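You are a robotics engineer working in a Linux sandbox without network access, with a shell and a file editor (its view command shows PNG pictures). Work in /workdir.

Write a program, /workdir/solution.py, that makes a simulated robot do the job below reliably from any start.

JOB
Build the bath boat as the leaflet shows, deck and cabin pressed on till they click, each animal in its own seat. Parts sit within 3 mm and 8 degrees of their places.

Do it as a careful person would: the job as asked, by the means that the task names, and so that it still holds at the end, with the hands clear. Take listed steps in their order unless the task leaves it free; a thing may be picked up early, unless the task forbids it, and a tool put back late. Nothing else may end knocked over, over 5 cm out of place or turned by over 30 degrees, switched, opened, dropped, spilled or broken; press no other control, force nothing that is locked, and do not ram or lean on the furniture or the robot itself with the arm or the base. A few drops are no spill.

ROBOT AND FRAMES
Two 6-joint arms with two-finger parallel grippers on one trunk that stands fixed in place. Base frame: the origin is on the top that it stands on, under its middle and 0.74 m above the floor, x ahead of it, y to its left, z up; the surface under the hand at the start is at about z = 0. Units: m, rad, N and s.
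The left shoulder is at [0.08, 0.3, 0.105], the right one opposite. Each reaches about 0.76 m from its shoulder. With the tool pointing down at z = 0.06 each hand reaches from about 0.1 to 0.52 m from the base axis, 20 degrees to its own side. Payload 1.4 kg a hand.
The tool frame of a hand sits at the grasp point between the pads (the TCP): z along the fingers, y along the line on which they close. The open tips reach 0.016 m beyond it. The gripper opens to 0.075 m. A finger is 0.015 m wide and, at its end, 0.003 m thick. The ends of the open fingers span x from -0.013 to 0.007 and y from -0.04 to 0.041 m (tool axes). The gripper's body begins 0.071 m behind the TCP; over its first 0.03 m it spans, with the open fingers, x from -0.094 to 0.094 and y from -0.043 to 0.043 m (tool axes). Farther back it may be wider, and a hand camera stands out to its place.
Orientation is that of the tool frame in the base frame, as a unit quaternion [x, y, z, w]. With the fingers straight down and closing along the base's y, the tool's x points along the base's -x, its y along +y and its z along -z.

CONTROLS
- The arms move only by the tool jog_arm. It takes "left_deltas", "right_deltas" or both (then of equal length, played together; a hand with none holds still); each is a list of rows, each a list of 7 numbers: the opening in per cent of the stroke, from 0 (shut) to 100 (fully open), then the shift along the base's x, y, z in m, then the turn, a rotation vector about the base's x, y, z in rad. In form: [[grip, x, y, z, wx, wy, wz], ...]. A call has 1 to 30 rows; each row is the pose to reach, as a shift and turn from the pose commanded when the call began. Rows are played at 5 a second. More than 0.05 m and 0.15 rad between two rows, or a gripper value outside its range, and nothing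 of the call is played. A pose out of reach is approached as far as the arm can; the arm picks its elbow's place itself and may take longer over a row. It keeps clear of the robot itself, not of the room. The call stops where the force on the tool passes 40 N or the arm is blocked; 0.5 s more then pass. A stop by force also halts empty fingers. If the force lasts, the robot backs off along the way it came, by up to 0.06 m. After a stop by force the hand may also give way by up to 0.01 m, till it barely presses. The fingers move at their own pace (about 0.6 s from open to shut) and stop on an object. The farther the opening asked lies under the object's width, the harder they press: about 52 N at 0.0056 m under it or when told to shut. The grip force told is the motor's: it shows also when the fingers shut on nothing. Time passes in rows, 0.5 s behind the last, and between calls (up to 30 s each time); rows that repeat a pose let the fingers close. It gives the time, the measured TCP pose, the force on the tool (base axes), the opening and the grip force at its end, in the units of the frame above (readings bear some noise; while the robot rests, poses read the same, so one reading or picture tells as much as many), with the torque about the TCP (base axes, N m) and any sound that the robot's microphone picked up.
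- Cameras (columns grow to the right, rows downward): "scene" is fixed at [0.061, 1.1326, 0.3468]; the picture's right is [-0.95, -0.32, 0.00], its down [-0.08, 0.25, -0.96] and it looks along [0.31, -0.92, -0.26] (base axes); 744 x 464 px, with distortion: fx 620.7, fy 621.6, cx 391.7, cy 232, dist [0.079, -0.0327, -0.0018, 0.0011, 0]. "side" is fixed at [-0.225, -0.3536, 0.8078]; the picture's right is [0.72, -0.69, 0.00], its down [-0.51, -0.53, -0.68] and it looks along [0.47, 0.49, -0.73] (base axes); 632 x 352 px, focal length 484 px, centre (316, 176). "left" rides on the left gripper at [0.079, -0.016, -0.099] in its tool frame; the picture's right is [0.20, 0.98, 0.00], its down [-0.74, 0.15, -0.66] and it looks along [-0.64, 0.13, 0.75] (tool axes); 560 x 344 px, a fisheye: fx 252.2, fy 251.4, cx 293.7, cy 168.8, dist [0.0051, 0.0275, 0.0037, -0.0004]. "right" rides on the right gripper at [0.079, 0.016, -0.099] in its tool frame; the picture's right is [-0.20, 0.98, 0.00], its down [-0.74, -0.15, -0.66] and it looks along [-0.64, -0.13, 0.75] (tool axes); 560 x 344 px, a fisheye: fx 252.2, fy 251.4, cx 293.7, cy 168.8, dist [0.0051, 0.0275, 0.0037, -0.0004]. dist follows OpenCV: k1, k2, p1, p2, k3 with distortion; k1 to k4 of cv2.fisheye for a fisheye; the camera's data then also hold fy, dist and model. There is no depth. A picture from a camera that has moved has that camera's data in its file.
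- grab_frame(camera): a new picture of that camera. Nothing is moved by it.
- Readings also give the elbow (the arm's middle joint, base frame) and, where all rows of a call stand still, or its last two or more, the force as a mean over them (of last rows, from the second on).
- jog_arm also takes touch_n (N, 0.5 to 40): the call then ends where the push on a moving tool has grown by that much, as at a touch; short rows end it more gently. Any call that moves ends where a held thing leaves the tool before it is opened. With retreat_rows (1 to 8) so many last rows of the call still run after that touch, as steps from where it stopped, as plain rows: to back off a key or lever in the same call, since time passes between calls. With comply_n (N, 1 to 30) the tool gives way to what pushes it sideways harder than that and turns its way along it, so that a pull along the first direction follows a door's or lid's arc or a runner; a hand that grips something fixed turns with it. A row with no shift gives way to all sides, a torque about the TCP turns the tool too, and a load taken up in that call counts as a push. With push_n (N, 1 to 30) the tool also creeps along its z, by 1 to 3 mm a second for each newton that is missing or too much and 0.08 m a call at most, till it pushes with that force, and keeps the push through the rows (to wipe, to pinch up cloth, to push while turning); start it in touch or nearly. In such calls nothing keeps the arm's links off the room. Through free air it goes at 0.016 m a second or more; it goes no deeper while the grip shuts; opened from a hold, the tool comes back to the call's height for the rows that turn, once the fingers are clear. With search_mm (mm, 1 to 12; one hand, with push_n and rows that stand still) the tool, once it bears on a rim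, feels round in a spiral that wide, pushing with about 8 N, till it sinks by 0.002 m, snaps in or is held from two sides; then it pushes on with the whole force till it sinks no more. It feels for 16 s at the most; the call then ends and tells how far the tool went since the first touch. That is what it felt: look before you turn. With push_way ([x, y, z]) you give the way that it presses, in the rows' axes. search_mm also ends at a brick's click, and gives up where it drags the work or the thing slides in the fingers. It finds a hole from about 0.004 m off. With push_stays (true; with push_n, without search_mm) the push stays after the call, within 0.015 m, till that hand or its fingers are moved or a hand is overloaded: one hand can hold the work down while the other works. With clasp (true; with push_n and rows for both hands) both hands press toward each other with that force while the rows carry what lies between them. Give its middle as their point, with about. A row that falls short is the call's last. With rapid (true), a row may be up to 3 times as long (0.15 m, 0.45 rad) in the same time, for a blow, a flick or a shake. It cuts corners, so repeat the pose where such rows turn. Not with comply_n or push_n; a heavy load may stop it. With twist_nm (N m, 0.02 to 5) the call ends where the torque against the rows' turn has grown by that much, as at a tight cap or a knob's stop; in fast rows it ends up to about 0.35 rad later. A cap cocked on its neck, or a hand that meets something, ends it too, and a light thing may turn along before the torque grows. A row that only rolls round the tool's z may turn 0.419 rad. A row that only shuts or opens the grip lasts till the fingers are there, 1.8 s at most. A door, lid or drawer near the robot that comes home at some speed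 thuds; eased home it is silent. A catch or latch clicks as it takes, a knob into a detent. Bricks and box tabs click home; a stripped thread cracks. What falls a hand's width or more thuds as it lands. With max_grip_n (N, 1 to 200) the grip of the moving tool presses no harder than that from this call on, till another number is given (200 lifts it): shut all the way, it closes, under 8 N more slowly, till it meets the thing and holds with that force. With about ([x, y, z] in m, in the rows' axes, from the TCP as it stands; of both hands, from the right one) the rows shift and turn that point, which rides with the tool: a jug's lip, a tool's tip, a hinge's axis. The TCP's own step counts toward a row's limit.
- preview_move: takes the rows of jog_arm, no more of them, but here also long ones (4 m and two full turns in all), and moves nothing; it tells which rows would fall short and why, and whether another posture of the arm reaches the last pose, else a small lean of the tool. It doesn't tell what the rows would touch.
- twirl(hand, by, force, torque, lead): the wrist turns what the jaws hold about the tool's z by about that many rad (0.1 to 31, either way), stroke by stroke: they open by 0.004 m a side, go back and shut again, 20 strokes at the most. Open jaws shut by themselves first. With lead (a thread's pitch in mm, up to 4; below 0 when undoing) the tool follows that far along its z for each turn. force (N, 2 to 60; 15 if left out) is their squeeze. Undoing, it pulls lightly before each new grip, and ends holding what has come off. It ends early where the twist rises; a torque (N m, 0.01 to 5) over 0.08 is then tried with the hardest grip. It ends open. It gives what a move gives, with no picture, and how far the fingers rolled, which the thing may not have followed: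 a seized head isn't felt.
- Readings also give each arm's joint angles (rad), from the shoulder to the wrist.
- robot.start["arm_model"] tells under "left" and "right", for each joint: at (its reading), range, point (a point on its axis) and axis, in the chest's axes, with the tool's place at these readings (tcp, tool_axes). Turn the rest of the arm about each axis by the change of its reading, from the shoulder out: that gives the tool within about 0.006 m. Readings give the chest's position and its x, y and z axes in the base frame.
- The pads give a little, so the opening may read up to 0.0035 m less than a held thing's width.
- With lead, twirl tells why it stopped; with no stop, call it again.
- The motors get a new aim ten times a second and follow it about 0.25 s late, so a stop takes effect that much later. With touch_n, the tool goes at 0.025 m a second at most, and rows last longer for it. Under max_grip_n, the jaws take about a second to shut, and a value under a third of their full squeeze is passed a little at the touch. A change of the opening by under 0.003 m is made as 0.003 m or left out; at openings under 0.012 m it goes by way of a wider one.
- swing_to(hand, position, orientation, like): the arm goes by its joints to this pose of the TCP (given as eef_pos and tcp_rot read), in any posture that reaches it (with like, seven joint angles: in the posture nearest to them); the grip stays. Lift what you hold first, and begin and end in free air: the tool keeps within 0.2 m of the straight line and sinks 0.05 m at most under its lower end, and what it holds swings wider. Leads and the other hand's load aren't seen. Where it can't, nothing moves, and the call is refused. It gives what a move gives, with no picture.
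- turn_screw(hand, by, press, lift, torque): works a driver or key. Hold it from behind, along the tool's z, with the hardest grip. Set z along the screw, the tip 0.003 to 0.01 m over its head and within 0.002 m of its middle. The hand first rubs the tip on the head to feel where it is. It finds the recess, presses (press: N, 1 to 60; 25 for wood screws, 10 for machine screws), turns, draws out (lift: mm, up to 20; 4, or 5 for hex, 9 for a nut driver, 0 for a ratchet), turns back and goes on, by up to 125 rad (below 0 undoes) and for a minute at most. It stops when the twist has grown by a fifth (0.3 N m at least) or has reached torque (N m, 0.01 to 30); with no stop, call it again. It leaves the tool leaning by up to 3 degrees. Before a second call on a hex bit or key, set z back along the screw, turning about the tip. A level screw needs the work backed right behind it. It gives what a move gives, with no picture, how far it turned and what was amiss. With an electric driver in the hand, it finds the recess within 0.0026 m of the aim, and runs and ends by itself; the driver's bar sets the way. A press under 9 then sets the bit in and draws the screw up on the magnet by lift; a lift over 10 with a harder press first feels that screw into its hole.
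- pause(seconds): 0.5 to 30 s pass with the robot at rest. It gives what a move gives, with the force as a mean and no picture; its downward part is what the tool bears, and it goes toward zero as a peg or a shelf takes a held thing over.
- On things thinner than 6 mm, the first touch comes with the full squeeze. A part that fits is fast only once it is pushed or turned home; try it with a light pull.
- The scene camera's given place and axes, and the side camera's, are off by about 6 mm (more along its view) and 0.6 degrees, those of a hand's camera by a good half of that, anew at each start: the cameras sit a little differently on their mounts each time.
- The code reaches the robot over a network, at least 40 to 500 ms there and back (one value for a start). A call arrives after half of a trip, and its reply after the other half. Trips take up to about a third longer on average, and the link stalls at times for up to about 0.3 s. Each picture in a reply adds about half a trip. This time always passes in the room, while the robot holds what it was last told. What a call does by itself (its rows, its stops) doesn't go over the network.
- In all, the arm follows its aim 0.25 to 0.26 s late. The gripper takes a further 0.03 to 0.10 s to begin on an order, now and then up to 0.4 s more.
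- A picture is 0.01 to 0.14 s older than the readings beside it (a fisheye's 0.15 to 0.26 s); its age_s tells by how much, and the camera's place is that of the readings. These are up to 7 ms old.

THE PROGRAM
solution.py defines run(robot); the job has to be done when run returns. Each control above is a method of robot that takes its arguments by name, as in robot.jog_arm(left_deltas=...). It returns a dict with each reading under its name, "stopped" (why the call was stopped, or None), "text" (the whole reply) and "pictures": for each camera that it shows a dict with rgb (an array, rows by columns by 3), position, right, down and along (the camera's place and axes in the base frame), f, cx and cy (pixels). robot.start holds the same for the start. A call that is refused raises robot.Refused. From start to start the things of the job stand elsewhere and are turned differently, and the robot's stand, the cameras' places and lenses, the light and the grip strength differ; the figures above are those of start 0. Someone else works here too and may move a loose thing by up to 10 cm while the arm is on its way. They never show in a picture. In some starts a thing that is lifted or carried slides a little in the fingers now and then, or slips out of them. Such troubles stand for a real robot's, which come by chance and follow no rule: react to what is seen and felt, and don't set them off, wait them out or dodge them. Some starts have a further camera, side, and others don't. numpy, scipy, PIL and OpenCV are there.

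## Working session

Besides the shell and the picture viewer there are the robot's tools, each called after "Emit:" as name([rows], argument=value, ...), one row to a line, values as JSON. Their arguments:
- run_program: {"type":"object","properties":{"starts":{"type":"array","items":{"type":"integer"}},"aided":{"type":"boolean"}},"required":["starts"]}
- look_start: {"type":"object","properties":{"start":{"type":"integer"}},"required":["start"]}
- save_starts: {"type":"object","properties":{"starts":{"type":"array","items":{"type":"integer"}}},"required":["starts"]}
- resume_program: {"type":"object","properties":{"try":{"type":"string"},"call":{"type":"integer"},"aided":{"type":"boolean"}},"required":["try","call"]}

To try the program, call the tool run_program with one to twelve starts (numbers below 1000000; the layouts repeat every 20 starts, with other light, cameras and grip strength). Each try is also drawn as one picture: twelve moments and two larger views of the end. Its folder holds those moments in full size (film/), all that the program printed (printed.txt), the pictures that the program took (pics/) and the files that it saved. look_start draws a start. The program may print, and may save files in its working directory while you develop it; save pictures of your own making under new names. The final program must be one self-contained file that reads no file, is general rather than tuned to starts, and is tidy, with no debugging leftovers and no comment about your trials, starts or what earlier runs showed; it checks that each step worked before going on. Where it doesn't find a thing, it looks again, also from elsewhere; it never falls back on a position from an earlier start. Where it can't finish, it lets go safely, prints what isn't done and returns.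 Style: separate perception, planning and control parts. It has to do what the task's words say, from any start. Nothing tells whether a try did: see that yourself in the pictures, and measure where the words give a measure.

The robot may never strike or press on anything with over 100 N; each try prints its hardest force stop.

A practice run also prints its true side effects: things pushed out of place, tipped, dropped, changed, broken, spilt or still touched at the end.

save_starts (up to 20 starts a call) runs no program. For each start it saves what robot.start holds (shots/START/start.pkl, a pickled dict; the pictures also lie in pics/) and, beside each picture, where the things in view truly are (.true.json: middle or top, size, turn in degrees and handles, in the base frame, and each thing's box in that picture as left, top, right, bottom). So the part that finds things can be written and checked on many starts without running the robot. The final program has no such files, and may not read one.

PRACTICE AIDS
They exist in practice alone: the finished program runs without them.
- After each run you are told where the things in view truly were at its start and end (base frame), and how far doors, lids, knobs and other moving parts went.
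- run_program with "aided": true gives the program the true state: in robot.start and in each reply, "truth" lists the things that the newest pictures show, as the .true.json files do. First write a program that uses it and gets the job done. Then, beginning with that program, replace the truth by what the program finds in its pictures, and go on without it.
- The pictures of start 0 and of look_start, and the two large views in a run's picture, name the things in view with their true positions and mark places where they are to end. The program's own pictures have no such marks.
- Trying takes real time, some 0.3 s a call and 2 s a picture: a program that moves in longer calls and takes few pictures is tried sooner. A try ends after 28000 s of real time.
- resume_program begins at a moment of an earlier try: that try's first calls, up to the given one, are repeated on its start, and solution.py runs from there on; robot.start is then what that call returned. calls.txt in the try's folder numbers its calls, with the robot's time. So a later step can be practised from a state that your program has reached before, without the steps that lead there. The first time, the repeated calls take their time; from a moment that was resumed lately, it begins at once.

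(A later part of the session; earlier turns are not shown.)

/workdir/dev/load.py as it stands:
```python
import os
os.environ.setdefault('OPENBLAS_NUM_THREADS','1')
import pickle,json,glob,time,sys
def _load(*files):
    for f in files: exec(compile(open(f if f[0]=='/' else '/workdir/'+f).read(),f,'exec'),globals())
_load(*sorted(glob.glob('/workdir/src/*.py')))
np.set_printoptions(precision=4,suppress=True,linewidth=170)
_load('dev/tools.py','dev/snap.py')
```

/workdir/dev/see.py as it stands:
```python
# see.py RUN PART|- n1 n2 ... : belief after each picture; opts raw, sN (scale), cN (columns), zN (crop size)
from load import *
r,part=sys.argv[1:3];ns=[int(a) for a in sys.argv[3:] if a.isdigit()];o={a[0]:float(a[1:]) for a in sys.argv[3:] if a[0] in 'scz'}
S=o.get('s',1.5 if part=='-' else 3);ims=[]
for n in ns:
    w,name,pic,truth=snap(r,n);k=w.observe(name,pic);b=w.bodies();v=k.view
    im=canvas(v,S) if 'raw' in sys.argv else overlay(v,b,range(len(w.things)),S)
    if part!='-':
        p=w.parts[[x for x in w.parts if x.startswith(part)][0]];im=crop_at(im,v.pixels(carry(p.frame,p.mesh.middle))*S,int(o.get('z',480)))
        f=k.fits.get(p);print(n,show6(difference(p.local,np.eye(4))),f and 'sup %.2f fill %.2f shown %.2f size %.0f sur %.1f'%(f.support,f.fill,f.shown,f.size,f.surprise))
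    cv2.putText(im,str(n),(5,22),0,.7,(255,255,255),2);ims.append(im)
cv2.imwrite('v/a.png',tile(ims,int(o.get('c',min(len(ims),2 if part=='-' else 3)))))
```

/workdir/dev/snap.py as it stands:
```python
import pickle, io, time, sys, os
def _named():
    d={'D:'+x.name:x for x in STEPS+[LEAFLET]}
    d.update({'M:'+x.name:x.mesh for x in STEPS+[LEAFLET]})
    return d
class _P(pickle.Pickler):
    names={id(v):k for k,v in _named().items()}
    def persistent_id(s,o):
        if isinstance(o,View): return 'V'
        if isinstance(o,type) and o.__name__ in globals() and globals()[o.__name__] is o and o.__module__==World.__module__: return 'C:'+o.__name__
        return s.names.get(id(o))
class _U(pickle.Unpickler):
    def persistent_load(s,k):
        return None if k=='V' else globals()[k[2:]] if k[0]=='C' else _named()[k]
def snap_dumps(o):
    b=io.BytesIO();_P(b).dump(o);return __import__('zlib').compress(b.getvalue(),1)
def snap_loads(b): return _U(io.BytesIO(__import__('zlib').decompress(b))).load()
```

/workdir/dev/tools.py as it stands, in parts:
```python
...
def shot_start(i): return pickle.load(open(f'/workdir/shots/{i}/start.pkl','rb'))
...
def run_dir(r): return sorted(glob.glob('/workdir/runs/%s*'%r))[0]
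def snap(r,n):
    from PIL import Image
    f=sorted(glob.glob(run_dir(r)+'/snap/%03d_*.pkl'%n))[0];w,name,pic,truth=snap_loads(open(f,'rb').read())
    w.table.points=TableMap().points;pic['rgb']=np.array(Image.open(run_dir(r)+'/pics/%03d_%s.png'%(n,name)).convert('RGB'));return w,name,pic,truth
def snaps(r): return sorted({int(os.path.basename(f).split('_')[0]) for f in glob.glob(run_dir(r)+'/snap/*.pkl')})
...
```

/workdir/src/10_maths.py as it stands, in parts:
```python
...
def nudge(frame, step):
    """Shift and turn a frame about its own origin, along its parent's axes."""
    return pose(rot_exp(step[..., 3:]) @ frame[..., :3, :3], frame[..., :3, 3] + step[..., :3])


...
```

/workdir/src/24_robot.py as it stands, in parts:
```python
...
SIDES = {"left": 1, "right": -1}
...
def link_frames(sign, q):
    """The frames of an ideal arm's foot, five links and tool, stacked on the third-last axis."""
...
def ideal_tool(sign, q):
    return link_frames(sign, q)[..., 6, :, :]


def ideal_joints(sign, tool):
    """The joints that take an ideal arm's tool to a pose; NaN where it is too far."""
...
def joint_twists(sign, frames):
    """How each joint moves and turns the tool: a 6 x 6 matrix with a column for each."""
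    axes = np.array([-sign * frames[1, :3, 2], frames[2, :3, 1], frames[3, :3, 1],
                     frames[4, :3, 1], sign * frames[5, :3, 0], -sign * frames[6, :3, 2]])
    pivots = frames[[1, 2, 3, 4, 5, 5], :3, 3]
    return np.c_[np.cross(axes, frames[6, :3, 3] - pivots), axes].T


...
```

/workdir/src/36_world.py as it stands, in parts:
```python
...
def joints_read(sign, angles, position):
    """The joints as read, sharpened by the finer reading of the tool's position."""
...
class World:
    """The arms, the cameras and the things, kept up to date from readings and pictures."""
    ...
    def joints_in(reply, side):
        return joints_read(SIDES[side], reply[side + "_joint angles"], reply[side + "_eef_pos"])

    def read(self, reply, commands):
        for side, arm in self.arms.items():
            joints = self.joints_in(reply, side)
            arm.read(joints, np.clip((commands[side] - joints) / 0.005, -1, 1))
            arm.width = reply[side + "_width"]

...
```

```bash
cd /workdir/dev; python3 - <<'EOF'
s=open('tools.py').read()
s=s.replace("""Image.open(run_dir(r)+'/pics/%03d_%s.png'%(n,name))""","""Image.open(pic_file(r,n,name))""").replace("def snap(r,n):","def snap(r,n,cam='*'):").replace("'/snap/%03d_*.pkl'%n","'/snap/%03d_%s.pkl'%(n,cam)")
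s+='''def pic_file(r,n,name):
    if n==0: return run_dir(r)+'/pics/000_%s.png'%name
    fs=sorted(glob.glob(run_dir(r)+'/pics/*.png'),key=lambda f:int(os.path.basename(f).split('_')[0]))
    ns=[k for k in snaps(r) if k];return fs[len(fs)-len(ns)+ns.index(n)]
'''
open('tools.py','w').write(s)
EOF
python3 see.py 010 ball 20 36 38 40 42 45 s4
```

```text
20 [295.1 -40.1 -0.1 | 0.0 -0.0 43.3] sup 0.45 fill 0.55 shown 1.00 size 2753 sur 0.9
36 [-0.1 1.6 26.5 | 179.4 -3.5 1.8] sup 0.44 fill 0.44 shown 0.94 size 2569 sur 0.3
38 [-0.3 1.7 26.6 | 179.4 -3.3 1.9] sup 0.44 fill 0.37 shown 0.94 size 2561 sur 0.6
40 [-0.3 1.6 26.7 | 179.5 -3.2 1.8] sup 0.40 fill 0.31 shown 0.93 size 2536 sur 0.4
42 [-0.4 1.7 26.8 | 179.5 -3.1 1.6] sup 0.40 fill 0.39 shown 0.94 size 2552 sur 0.8
45 [9.2 0.9 6.2 | 3.2 -3.3 179.8] sup 0.53 fill 0.55 shown 0.99 size 2144 sur 15.7
```

View /workdir/dev/v/a.png

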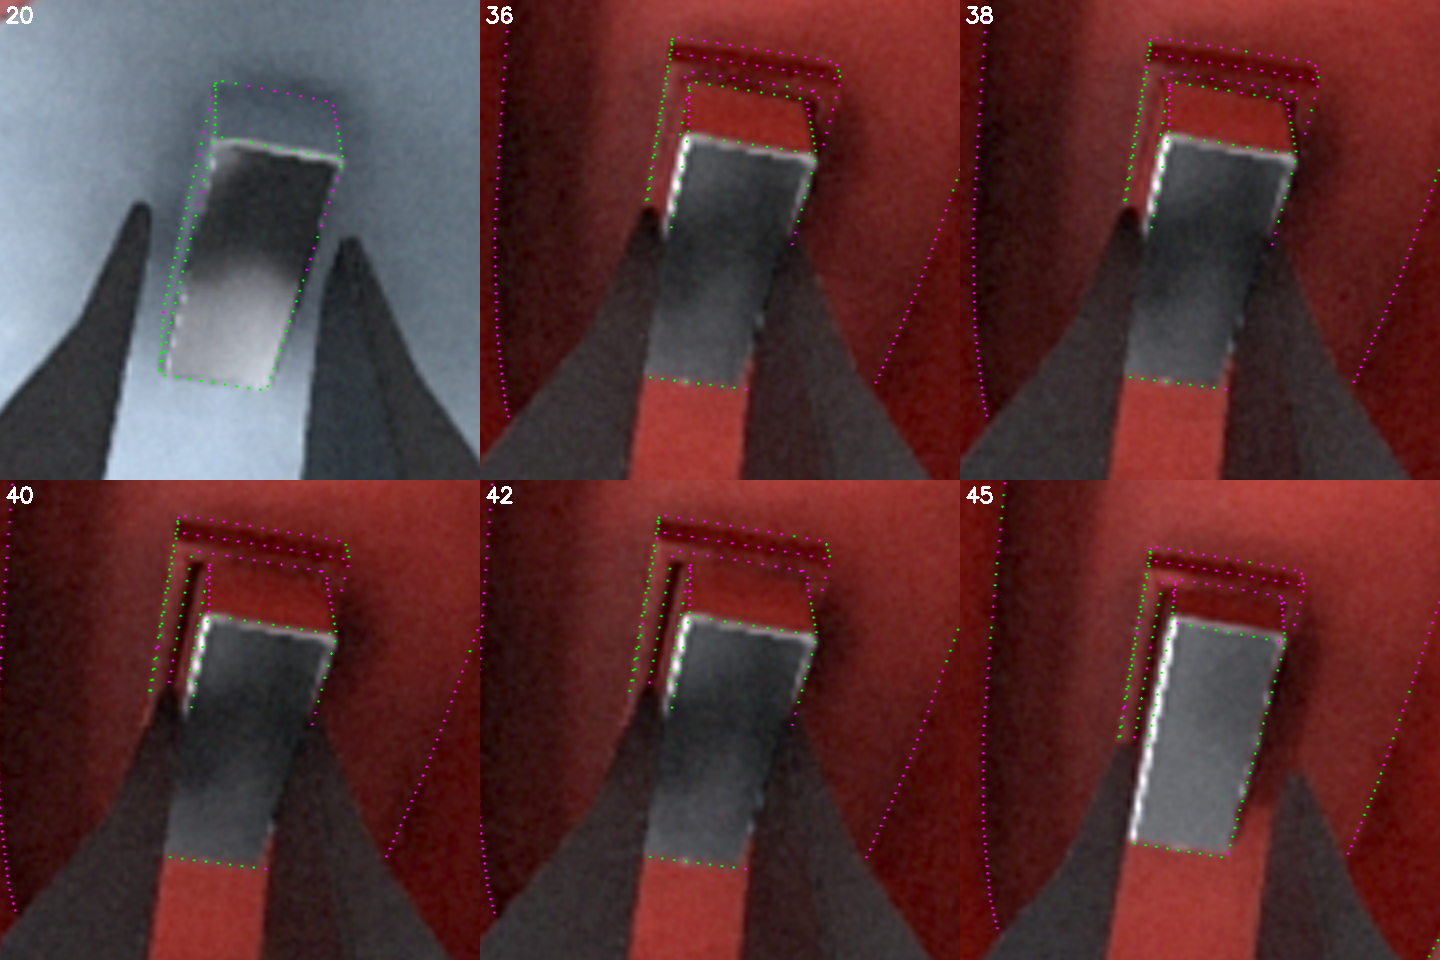

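```bash
cd /workdir/dev; python3 see.py 010 wheel 62 64 66 68 71 58 s2.2 z620
```

```text
62 [0.1 -0.2 46.1 | -179.5 0.2 -0.2] sup 0.44 fill 0.77 shown 0.93 size 7127 sur 0.1
64 [0.1 -0.2 46.0 | -179.5 0.1 -0.2] sup 0.43 fill 0.78 shown 0.94 size 7220 sur 0.1
66 [0.2 -0.2 45.9 | -179.4 0.1 -0.3] sup 0.40 fill 0.78 shown 0.91 size 7010 sur 0.2
68 [0.2 -0.3 45.9 | -179.4 -0.0 -0.4] sup 0.36 fill 0.76 shown 0.91 size 7014 sur 0.2
71 [-110.0 -0.7 9.0 | 5.9 1.0 179.8] sup 0.43 fill 0.79 shown 0.98 size 5470 sur 18.2
58 [0.1 -0.2 46.2 | -179.5 0.2 -0.1] sup 0.45 fill 0.71 shown 0.96 size 7313 sur 0.7
```

View /workdir/dev/v/a.png

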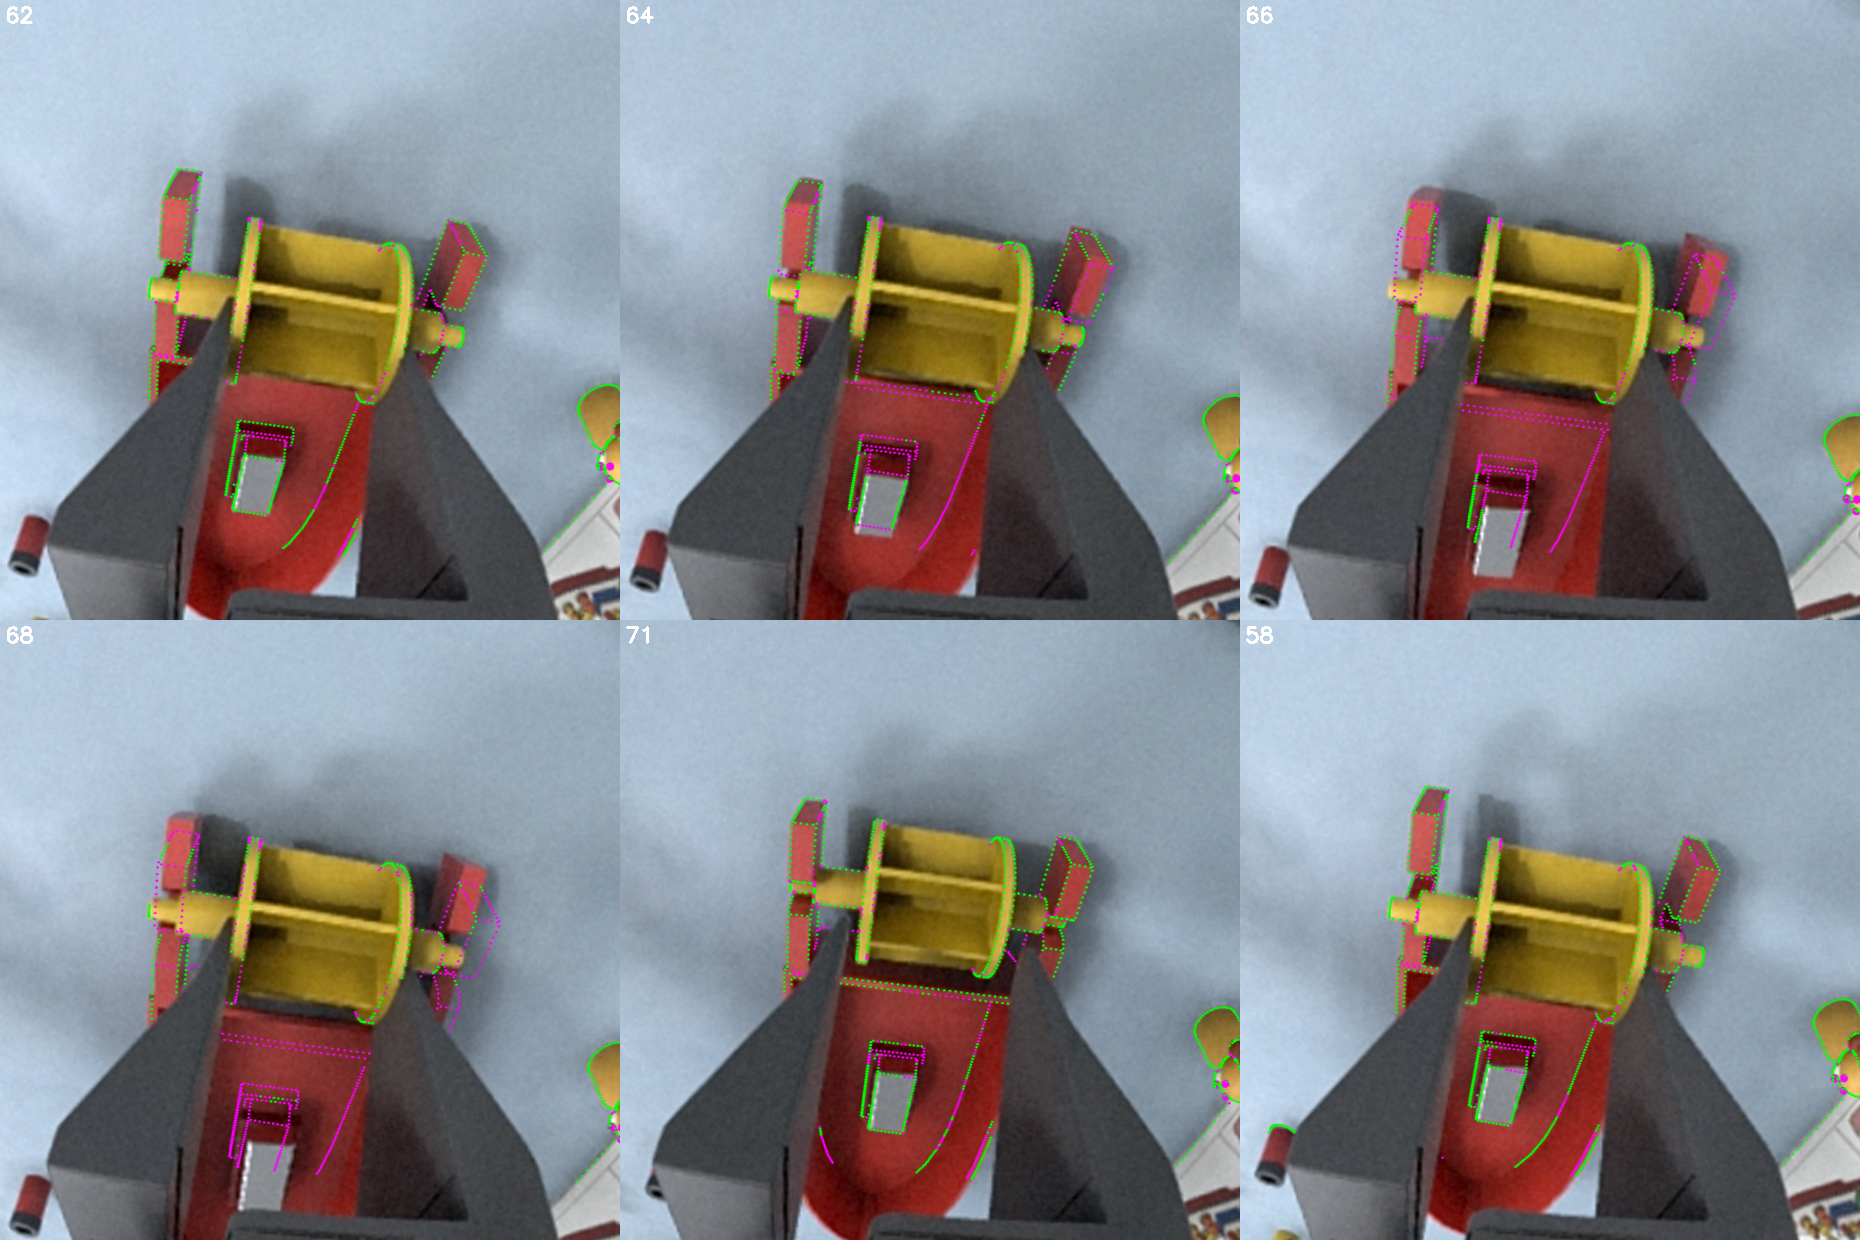

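```bash
cd /workdir/dev; cat > t24.py <<'EOF'
from load import *
D=pickle.load(open('/workdir/runs/009_start0/fr.pkl','rb'))
last=None
for tag,qc,q,T,f,t in D:
    qq=joints_read(1,np.insert(q,2,0),T[:3,3])
    if tag in('slow','pre','back'): print(tag,((qq-D[0][1])*1000).round(1),((qc-qq)*1000).round(1))
import collections
G=collections.defaultdict(list)
for tag,qc,q,T,f,t in D:
    if isinstance(tag,tuple): G[tag].append(np.r_[(qc-joints_read(1,np.insert(q,2,0),T[:3,3]))*1000,(ideal_tool(1,qc)[:3,3]-T[:3,3])*1000])
for k,v in G.items(): print(k,np.mean(v,0)[:6].round(1),np.std(v,0).round(2))
EOF
python3 t24.py
```

```text
pre [ -5.5 -11.8 -16.9  -3.6 -11.6 -12.1] [ 5.5 11.8 16.9  3.6 11.6 12.1]
slow [ -4.8 -12.6 -10.4  -3.3 -12.  -10. ] [ 6.3 14.1 11.9  4.8 13.5 11.5]
slow [ -5.   -8.6 -10.1  -3.1 -11.8  -5. ] [ 8.  11.6 13.1  6.1 14.8  8. ]
slow [-1.3 -8.8 -8.4 -3.2 -6.7 -5. ] [ 5.8 13.3 12.9  7.7 11.2  9.5]
slow [-1.4 -9.2 -4.9 -3.2 -6.6 -5. ] [ 7.4 15.2 10.9  9.2 12.6 11. ]
slow [-0.2 -7.9 -4.6 -0.3 -6.7 -5. ] [ 7.7 15.4 12.1  7.8 14.2 12.5]
slow [ 4.9 -4.2 -4.2  2.4 -1.8  3. ] [ 4.1 13.2 13.2  6.6 10.8  6. ]
slow [ 4.5 -2.4 -4.3  5.6 -1.5  2.9] [ 6.  12.9 14.8  4.9 12.   7.6]
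slow [ 4.7 -2.7 -1.6  4.5 -1.7  3. ] [ 7.3 14.7 13.6  7.5 13.7  9. ]
slow [ 8.2 -0.2 -1.1  5.6  3.6  2.9] [ 5.3 13.7 14.6  7.9  9.9 10.6]
slow [10.3 -0.1 -0.7  5.8  5.6  4.9] [ 4.7 15.1 15.7  9.2  9.4 10.1]
slow [11.6  7.1  5.9 10.3  5.4  5. ] [ 4.9  9.4 10.6  6.2 11.1 11.5]
slow [11.5  8.3  5.9 11.   5.5  4.9] [ 6.5  9.7 12.1  7.  12.5 13.1]
slow [11.7  8.   6.8 10.3  5.3  5. ] [ 7.8 11.5 12.7  9.2 14.2 14.5]
slow [13.  11.6  7.2 15.1 10.7 11.9] [ 8.   9.4 13.8  5.9 10.3  9.1]
slow [13.6 11.8  7.5 15.2 12.4 12. ] [ 8.9 10.7 15.   7.3 10.1 10.5]
slow [14.1 11.7 11.3 16.  10.1 14. ] [ 9.9 12.3 12.7  8.  13.9 10. ]
slow [19.1 15.3 16.  17.2 14.  16. ] [ 6.4 10.2  9.5  8.3 11.5  9.5]
slow [21.2 18.1 16.2 17.5 17.  17.1] [ 5.8  8.9 10.8  9.5 10.   9.9]
slow [21.2 18.4 16.3 17.4 17.  17.1] [ 7.3 10.1 12.2 11.1 11.5 11.4]
slow [21.1 18.4 20.  18.  17.1 17. ] [ 8.9 11.6 10.  12.  12.9 13. ]
slow [28.1 24.1 20.9 22.3 21.1 21. ] [ 3.4  7.4 10.6  9.2 10.4 10.5]
slow [29.9 23.8 21.1 22.8 21.2 23. ] [ 3.1  9.2 11.9 10.2 11.8 10. ]
slow [30.2 23.6 23.  22.9 21.  23. ] [ 4.3 10.9 11.5 11.6 13.5 11.5]
slow [34.8 27.2 24.8 30.1 26.2 26. ] [ 1.2  8.8 11.2  5.9  9.8 10. ]
back [ 7.  24.9  9.1 13.7 14.1 14. ] [ -7.  -24.9  -9.1 -13.7 -14.1 -14. ]
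('one', 1) [ 5.8 10.3 15.   9.  14.8 13. ] [3.14 2.04 1.76 2.58 1.7  4.07 0.94 0.81 0.32]
('one', -1) [  6.1  10.8 -15.5 -10.1 -12.8 -12.9] [1.91 2.77 4.02 2.56 1.34 1.34 0.55 0.53 0.61]
('ramp3', 1) [ 8.1 11.8 11.5 10.7 13.8 14. ] [2.47 2.29 2.79 1.93 1.51 1.82 0.49 0.66 0.39]
('ramp3', -1) [  6.   11.9 -15.9  -9.3 -12.4 -11.6] [3.12 2.04 2.02 2.57 2.25 2.42 0.57 0.62 0.3 ]
('ease', 1) [ 6.2 14.2 10.2 10.5 13.   9.1] [1.18 1.97 3.16 1.83 1.22 1.87 0.62 0.38 0.58]
('ease', -1) [  5.3  12.5 -12.4 -11.3 -12.5 -12.3] [1.23 1.03 1.28 1.5  1.22 1.47 0.36 0.21 0.29]
('ramp8', 1) [ 6.7 10.9 15.3  7.6 13.3 10.2] [1.05 2.43 3.48 2.26 1.15 1.67 0.38 0.25 0.42]
('ramp8', -1) [  4.3  13.3 -15.1  -9.8 -13.3 -12.3] [1.97 1.51 2.   1.09 1.83 1.8  0.41 0.43 0.48]
('dither', 0) [-0.4 -4.   0.1 -1.7 -1.4  1.1] [1.24 2.93 2.81 0.98 1.11 1.3  0.57 0.39 0.64]
('rest', 0) [ 0.2 -3.3 -2.3 -2.1  0.3  0.1] [0.08 0.3  0.44 0.25 0.05 0.01 0.04 0.04 0.  ]
```

```bash
cd /workdir/dev; cat > t25.py <<'EOF'
from load import *
L=pickle.load(open(run_dir(sys.argv[1])+'/log.pkl','rb'));s=shot_start(int(run_dir(sys.argv[1]).split('start')[-1])%20)
q={k:World.joints_in(s,k) for k in SIDES};X={k:[] for k in SIDES};Y={k:[] for k in SIDES}
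for n,name,kw,r in L:
    for k,sg in SIDES.items():
        if k+'_deltas' in kw:
            rows=ideal_joints(sg,nudge(ideal_tool(sg,q[k]),np.array(kw[k+'_deltas'])[:,1:]));q[k]=rows[-1]
            qq=World.joints_in(r,k);J=joint_twists(sg,link_frames(sg,qq))
            X[k].append(qq-q[k]);Y[k].append(J.T@np.r_[r.get(k+'_mean force',r[k+'_wrist_force']),r[k+'_wrist_torque']])
for k in SIDES:
  x,y=np.array(X[k]),np.array(Y[k])
  for j in range(6):
    A=np.c_[x[:,j],np.ones(len(x))];c=np.linalg.lstsq(A,y[:,j],rcond=None)[0];print(k,j+1,c.round(3),'res',np.std(y[:,j]-A@c).round(3),'sd',y[:,j].std().round(3))
print(L[104][3]['text'])
EOF
python3 t25.py 010; grep -n -A12 '^mast r' ../runs/010_start18/printed.txt | head -20 | cut -c1-150
```

```text
left 1 [24.78   0.067] res 0.21 sd 0.241
left 2 [21.478 -0.223] res 0.63 sd 0.713
left 3 [45.628 -0.03 ] res 0.552 sd 0.852
left 4 [-2.807 -0.008] res 0.441 sd 0.442
left 5 [5.57  0.013] res 0.122 sd 0.135
left 6 [ 2.503 -0.004] res 0.061 sd 0.065
right 1 [25.986 -0.105] res 0.318 sd 0.366
right 2 [17.045 -0.344] res 1.171 sd 1.223
right 3 [67.95  -0.318] res 0.787 sd 1.26
right 4 [-28.588  -0.083] res 0.833 sd 0.893
right 5 [1.79 0.01] res 0.151 sd 0.152
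right 6 [ 5.271 -0.025] res 0.082 sd 0.109
time_s: 203.0
left_eef_pos: [0.3196, 0.1735, 0.0636]
left_tcp_rot: [0.713, 0.701, 0.017, 0.004]
left_wrist_force: [2.6, -1.5, 13.4]
left_mean force: [2.57, -1.33, 13.34]
left_wrist_torque: [-0.11, 0.57, 0.02]
left_width: 0.0391
left_grip_force: 56.5
left_joint angles: [0.6, 0.161, 0.0, 1.902, 1.065, 1.604, -0.986]
left_elbow: [0.1109, 0.265, 0.366]
right_eef_pos: [0.2511, -0.3194, 0.1398]
right_tcp_rot: [-0.117, 0.989, -0.035, 0.087]
right_wrist_force: [1.4, 0.1, 1.0]
right_mean force: [0.54, 0.09, 0.27]
right_wrist_torque: [0.0, 0.03, 0.01]
right_width: 0.075
right_grip_force: 0.1
right_joint angles: [-0.005, -0.311, 0.0, 2.016, 1.255, 1.62, -0.244]
right_elbow: [-0.0012, -0.2998, 0.356]
left joints allow a turn about the tool's z of: [1.047, -3.142]
chest position: [-0.0001, -0.0, 0.1049]
chest axes: [[1.0, 0.0, 0.0001], [0.0, 1.0, 0.0001], [-0.0001, -0.0001, 1.0]]
259:mast r w18 tilt10 r0.43 c2.7 via(0.11,0.11)
260-    #290 r t502 0.1s fits:dec4,mas6,lio5
261-    #292 r t507 0.4s fits:mas5,lio6,lea5
262-  pick error [0.2 -2.4 -3.7 | -0.2 0.4 -59.7]
263-    #294 r t512 0.2s fits:mas4
264-  pick error [-4.3 -6.3 -0.2 | -0.1 -0.7 19.5]
265-    #296 r t515 1.3s fits: DENIED mast LOST mast
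266-  pick error [-2.3 2.6 2.1 | 0.3 0.3 0.6]
267-  width 0.0218 0.0176 57.2
268-SETBACK the fingers missed the mast
269-    #301 r t524 1.2s fits:dec4,roo5,cab7,fun7,hoo7,gir5,lio5,lea8,mas4 NEW mast
270-mast l w7 tilt20 r0.48 c0.7
271-    #305 l t535 0.5s fits:mas7,lio6,lea5
--
273:mast r w18 tilt10 r0.42 c2.7 via(0.08,0.11)
274-    #311 r t550 0.1s fits:dec4,mas6,lio5
275-    #313 r t554 0.3s fits:mas6,lio6
276-  pick error [0.3 -0.7 -2.8 | -0.2 0.2 -36.2]
277-    #315 r t558 1.3s fits:mas4 DENIED mast
278-  pick error [4.6 -2.8 -1.5 | 0.1 -0.4 -72.2]
```

```bash
cd /workdir/dev; cat >> t25.py <<'EOF'
for k in SIDES:
  x,y=np.array(X[k]),np.array(Y[k])
  for i in np.flatnonzero(np.abs(x[:,3])>.03): print(k[0],(x[i]*1000).round(0),y[i].round(2))
EOF
python3 t25.py 010 | tail -24
```

```text
left_width: 0.0391
left_grip_force: 56.5
left_joint angles: [0.6, 0.161, 0.0, 1.902, 1.065, 1.604, -0.986]
left_elbow: [0.1109, 0.265, 0.366]
right_eef_pos: [0.2511, -0.3194, 0.1398]
right_tcp_rot: [-0.117, 0.989, -0.035, 0.087]
right_wrist_force: [1.4, 0.1, 1.0]
right_mean force: [0.54, 0.09, 0.27]
right_wrist_torque: [0.0, 0.03, 0.01]
right_width: 0.075
right_grip_force: 0.1
right_joint angles: [-0.005, -0.311, 0.0, 2.016, 1.255, 1.62, -0.244]
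right_elbow: [-0.0012, -0.2998, 0.356]
left joints allow a turn about the tool's z of: [1.047, -3.142]
chest position: [-0.0001, -0.0, 0.1049]
chest axes: [[1.0, 0.0, 0.0001], [0.0, 1.0, 0.0001], [-0.0001, -0.0001, 1.0]]
l [  4. -20. -21.  37.  29.   4.] [-0.09 -1.18 -1.16  0.22  0.26  0.  ]
l [ -7. -17. -22.  42.  37. -12.] [-0.55 -0.95 -0.7   0.44  0.55 -0.08]
l [ -8. -16. -24.  44.  43. -14.] [-0.01 -0.12  0.01  0.13  0.04  0.03]
l [ -4. -19. -33.  41.   6.  -8.] [ 0.13 -2.65 -2.52 -0.24  0.23 -0.12]
l [ -4. -29. -45.  60.   8.  -8.] [ 0.   -3.25 -3.44 -0.    0.21 -0.12]
l [ -8. -32. -45.  65.  10. -10.] [ 0.   -0.06 -0.17 -0.15  0.05 -0.04]
r [ -8. -34. -30.  33.  -8.  10.] [-0.83 -5.3  -3.78 -1.27  0.04 -0.03]
r [  9.  21.  14. -31.  23.  18.] [ 0.04  0.58  0.32 -0.14  0.22  0.  ]
```

```bash
cd /workdir/dev; python3 see.py 010 mast 14 290 292 294 296 313 s3 z500
```

```text
14 [414.5 -30.0 -0.0 | -0.0 -0.0 -107.9] sup 0.67 fill 0.89 shown 0.94 size 1955 sur 2.9
290 [417.3 -28.0 -0.1 | 0.1 -0.1 -109.0] sup 0.66 fill 0.94 shown 1.00 size 1283 sur 2.4
292 [418.0 -29.2 -0.1 | 0.2 -0.1 -168.4] sup 0.59 fill 0.90 shown 1.00 size 2920 sur 1.0
294 [413.2 -35.3 -0.1 | 0.2 -0.0 -148.2] sup 0.40 fill 0.54 shown 0.94 size 3321 sur 11.4
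296 [413.3 -35.4 -0.1 | 0.2 -0.0 -148.1] None
313 [406.5 -34.7 -0.1 | 0.1 -0.1 -170.4] sup 0.64 fill 0.86 shown 0.98 size 2856 sur 0.9
```

View /workdir/dev/v/a.png

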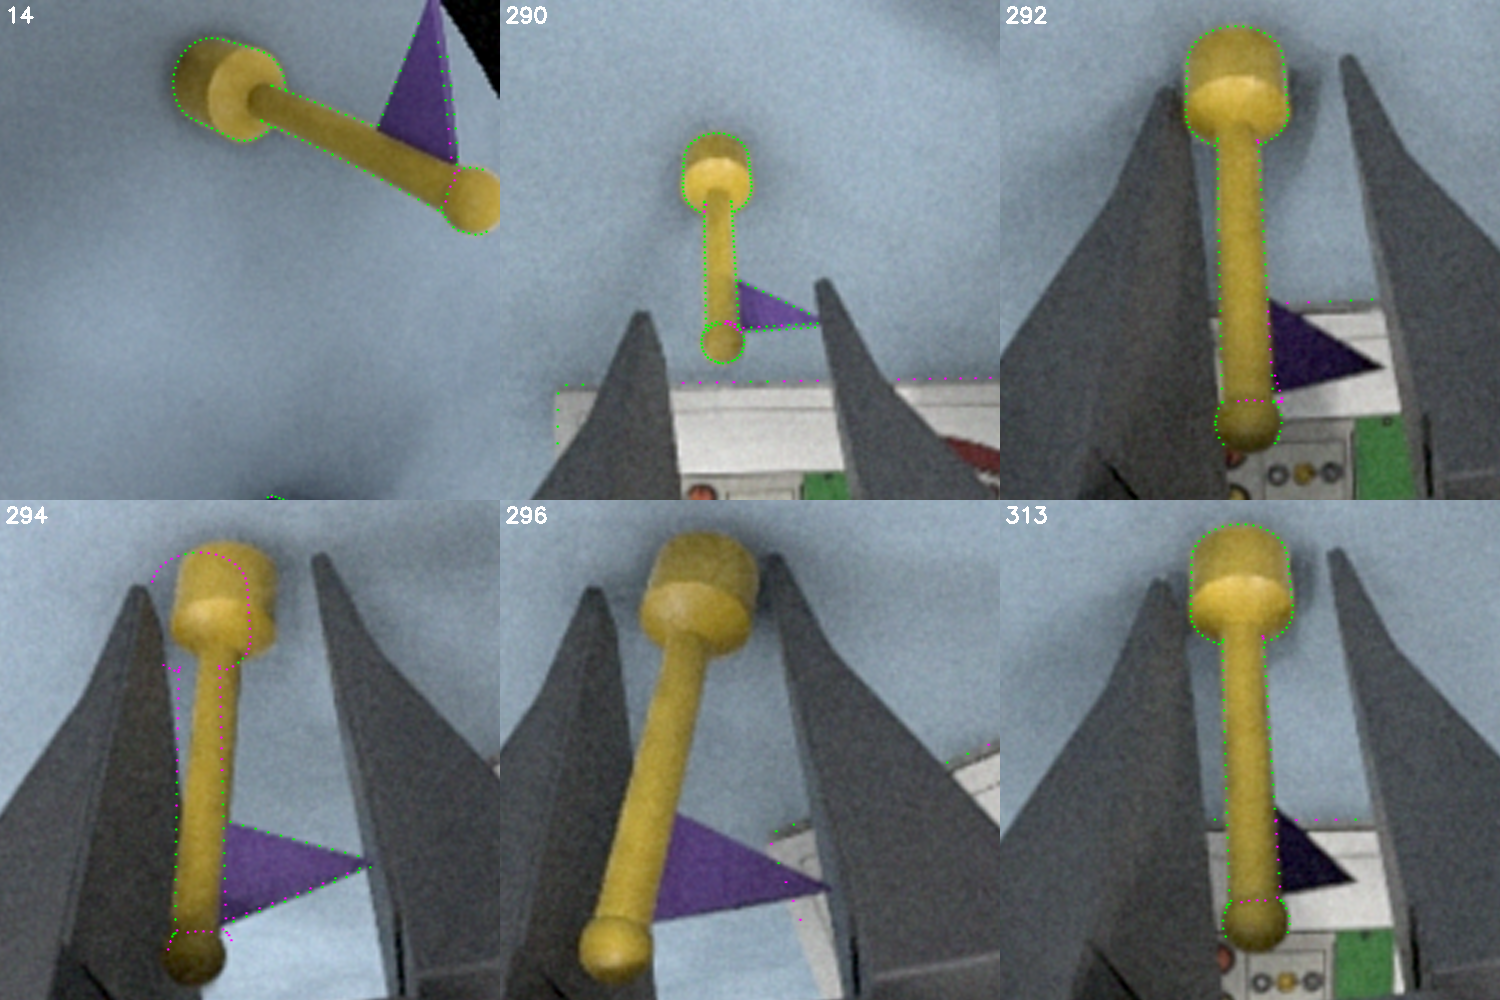

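```bash
cd /workdir; wc -l src/*.py
```

```text
    13 src/00_header.py
   116 src/10_maths.py
   261 src/20_mesh.py
   115 src/22_shapes.py
   108 src/24_robot.py
    39 src/26_job.py
    28 src/28_palette.py
   199 src/30_view.py
   159 src/32_belief.py
   181 src/34_fit.py
   145 src/35_detect.py
   334 src/36_world.py
   139 src/40_room.py
    74 src/42_grasps.py
   141 src/44_hops.py
    83 src/46_scout.py
   105 src/50_driver.py
   132 src/52_skills.py
    23 src/60_job.py
  2395 total
```

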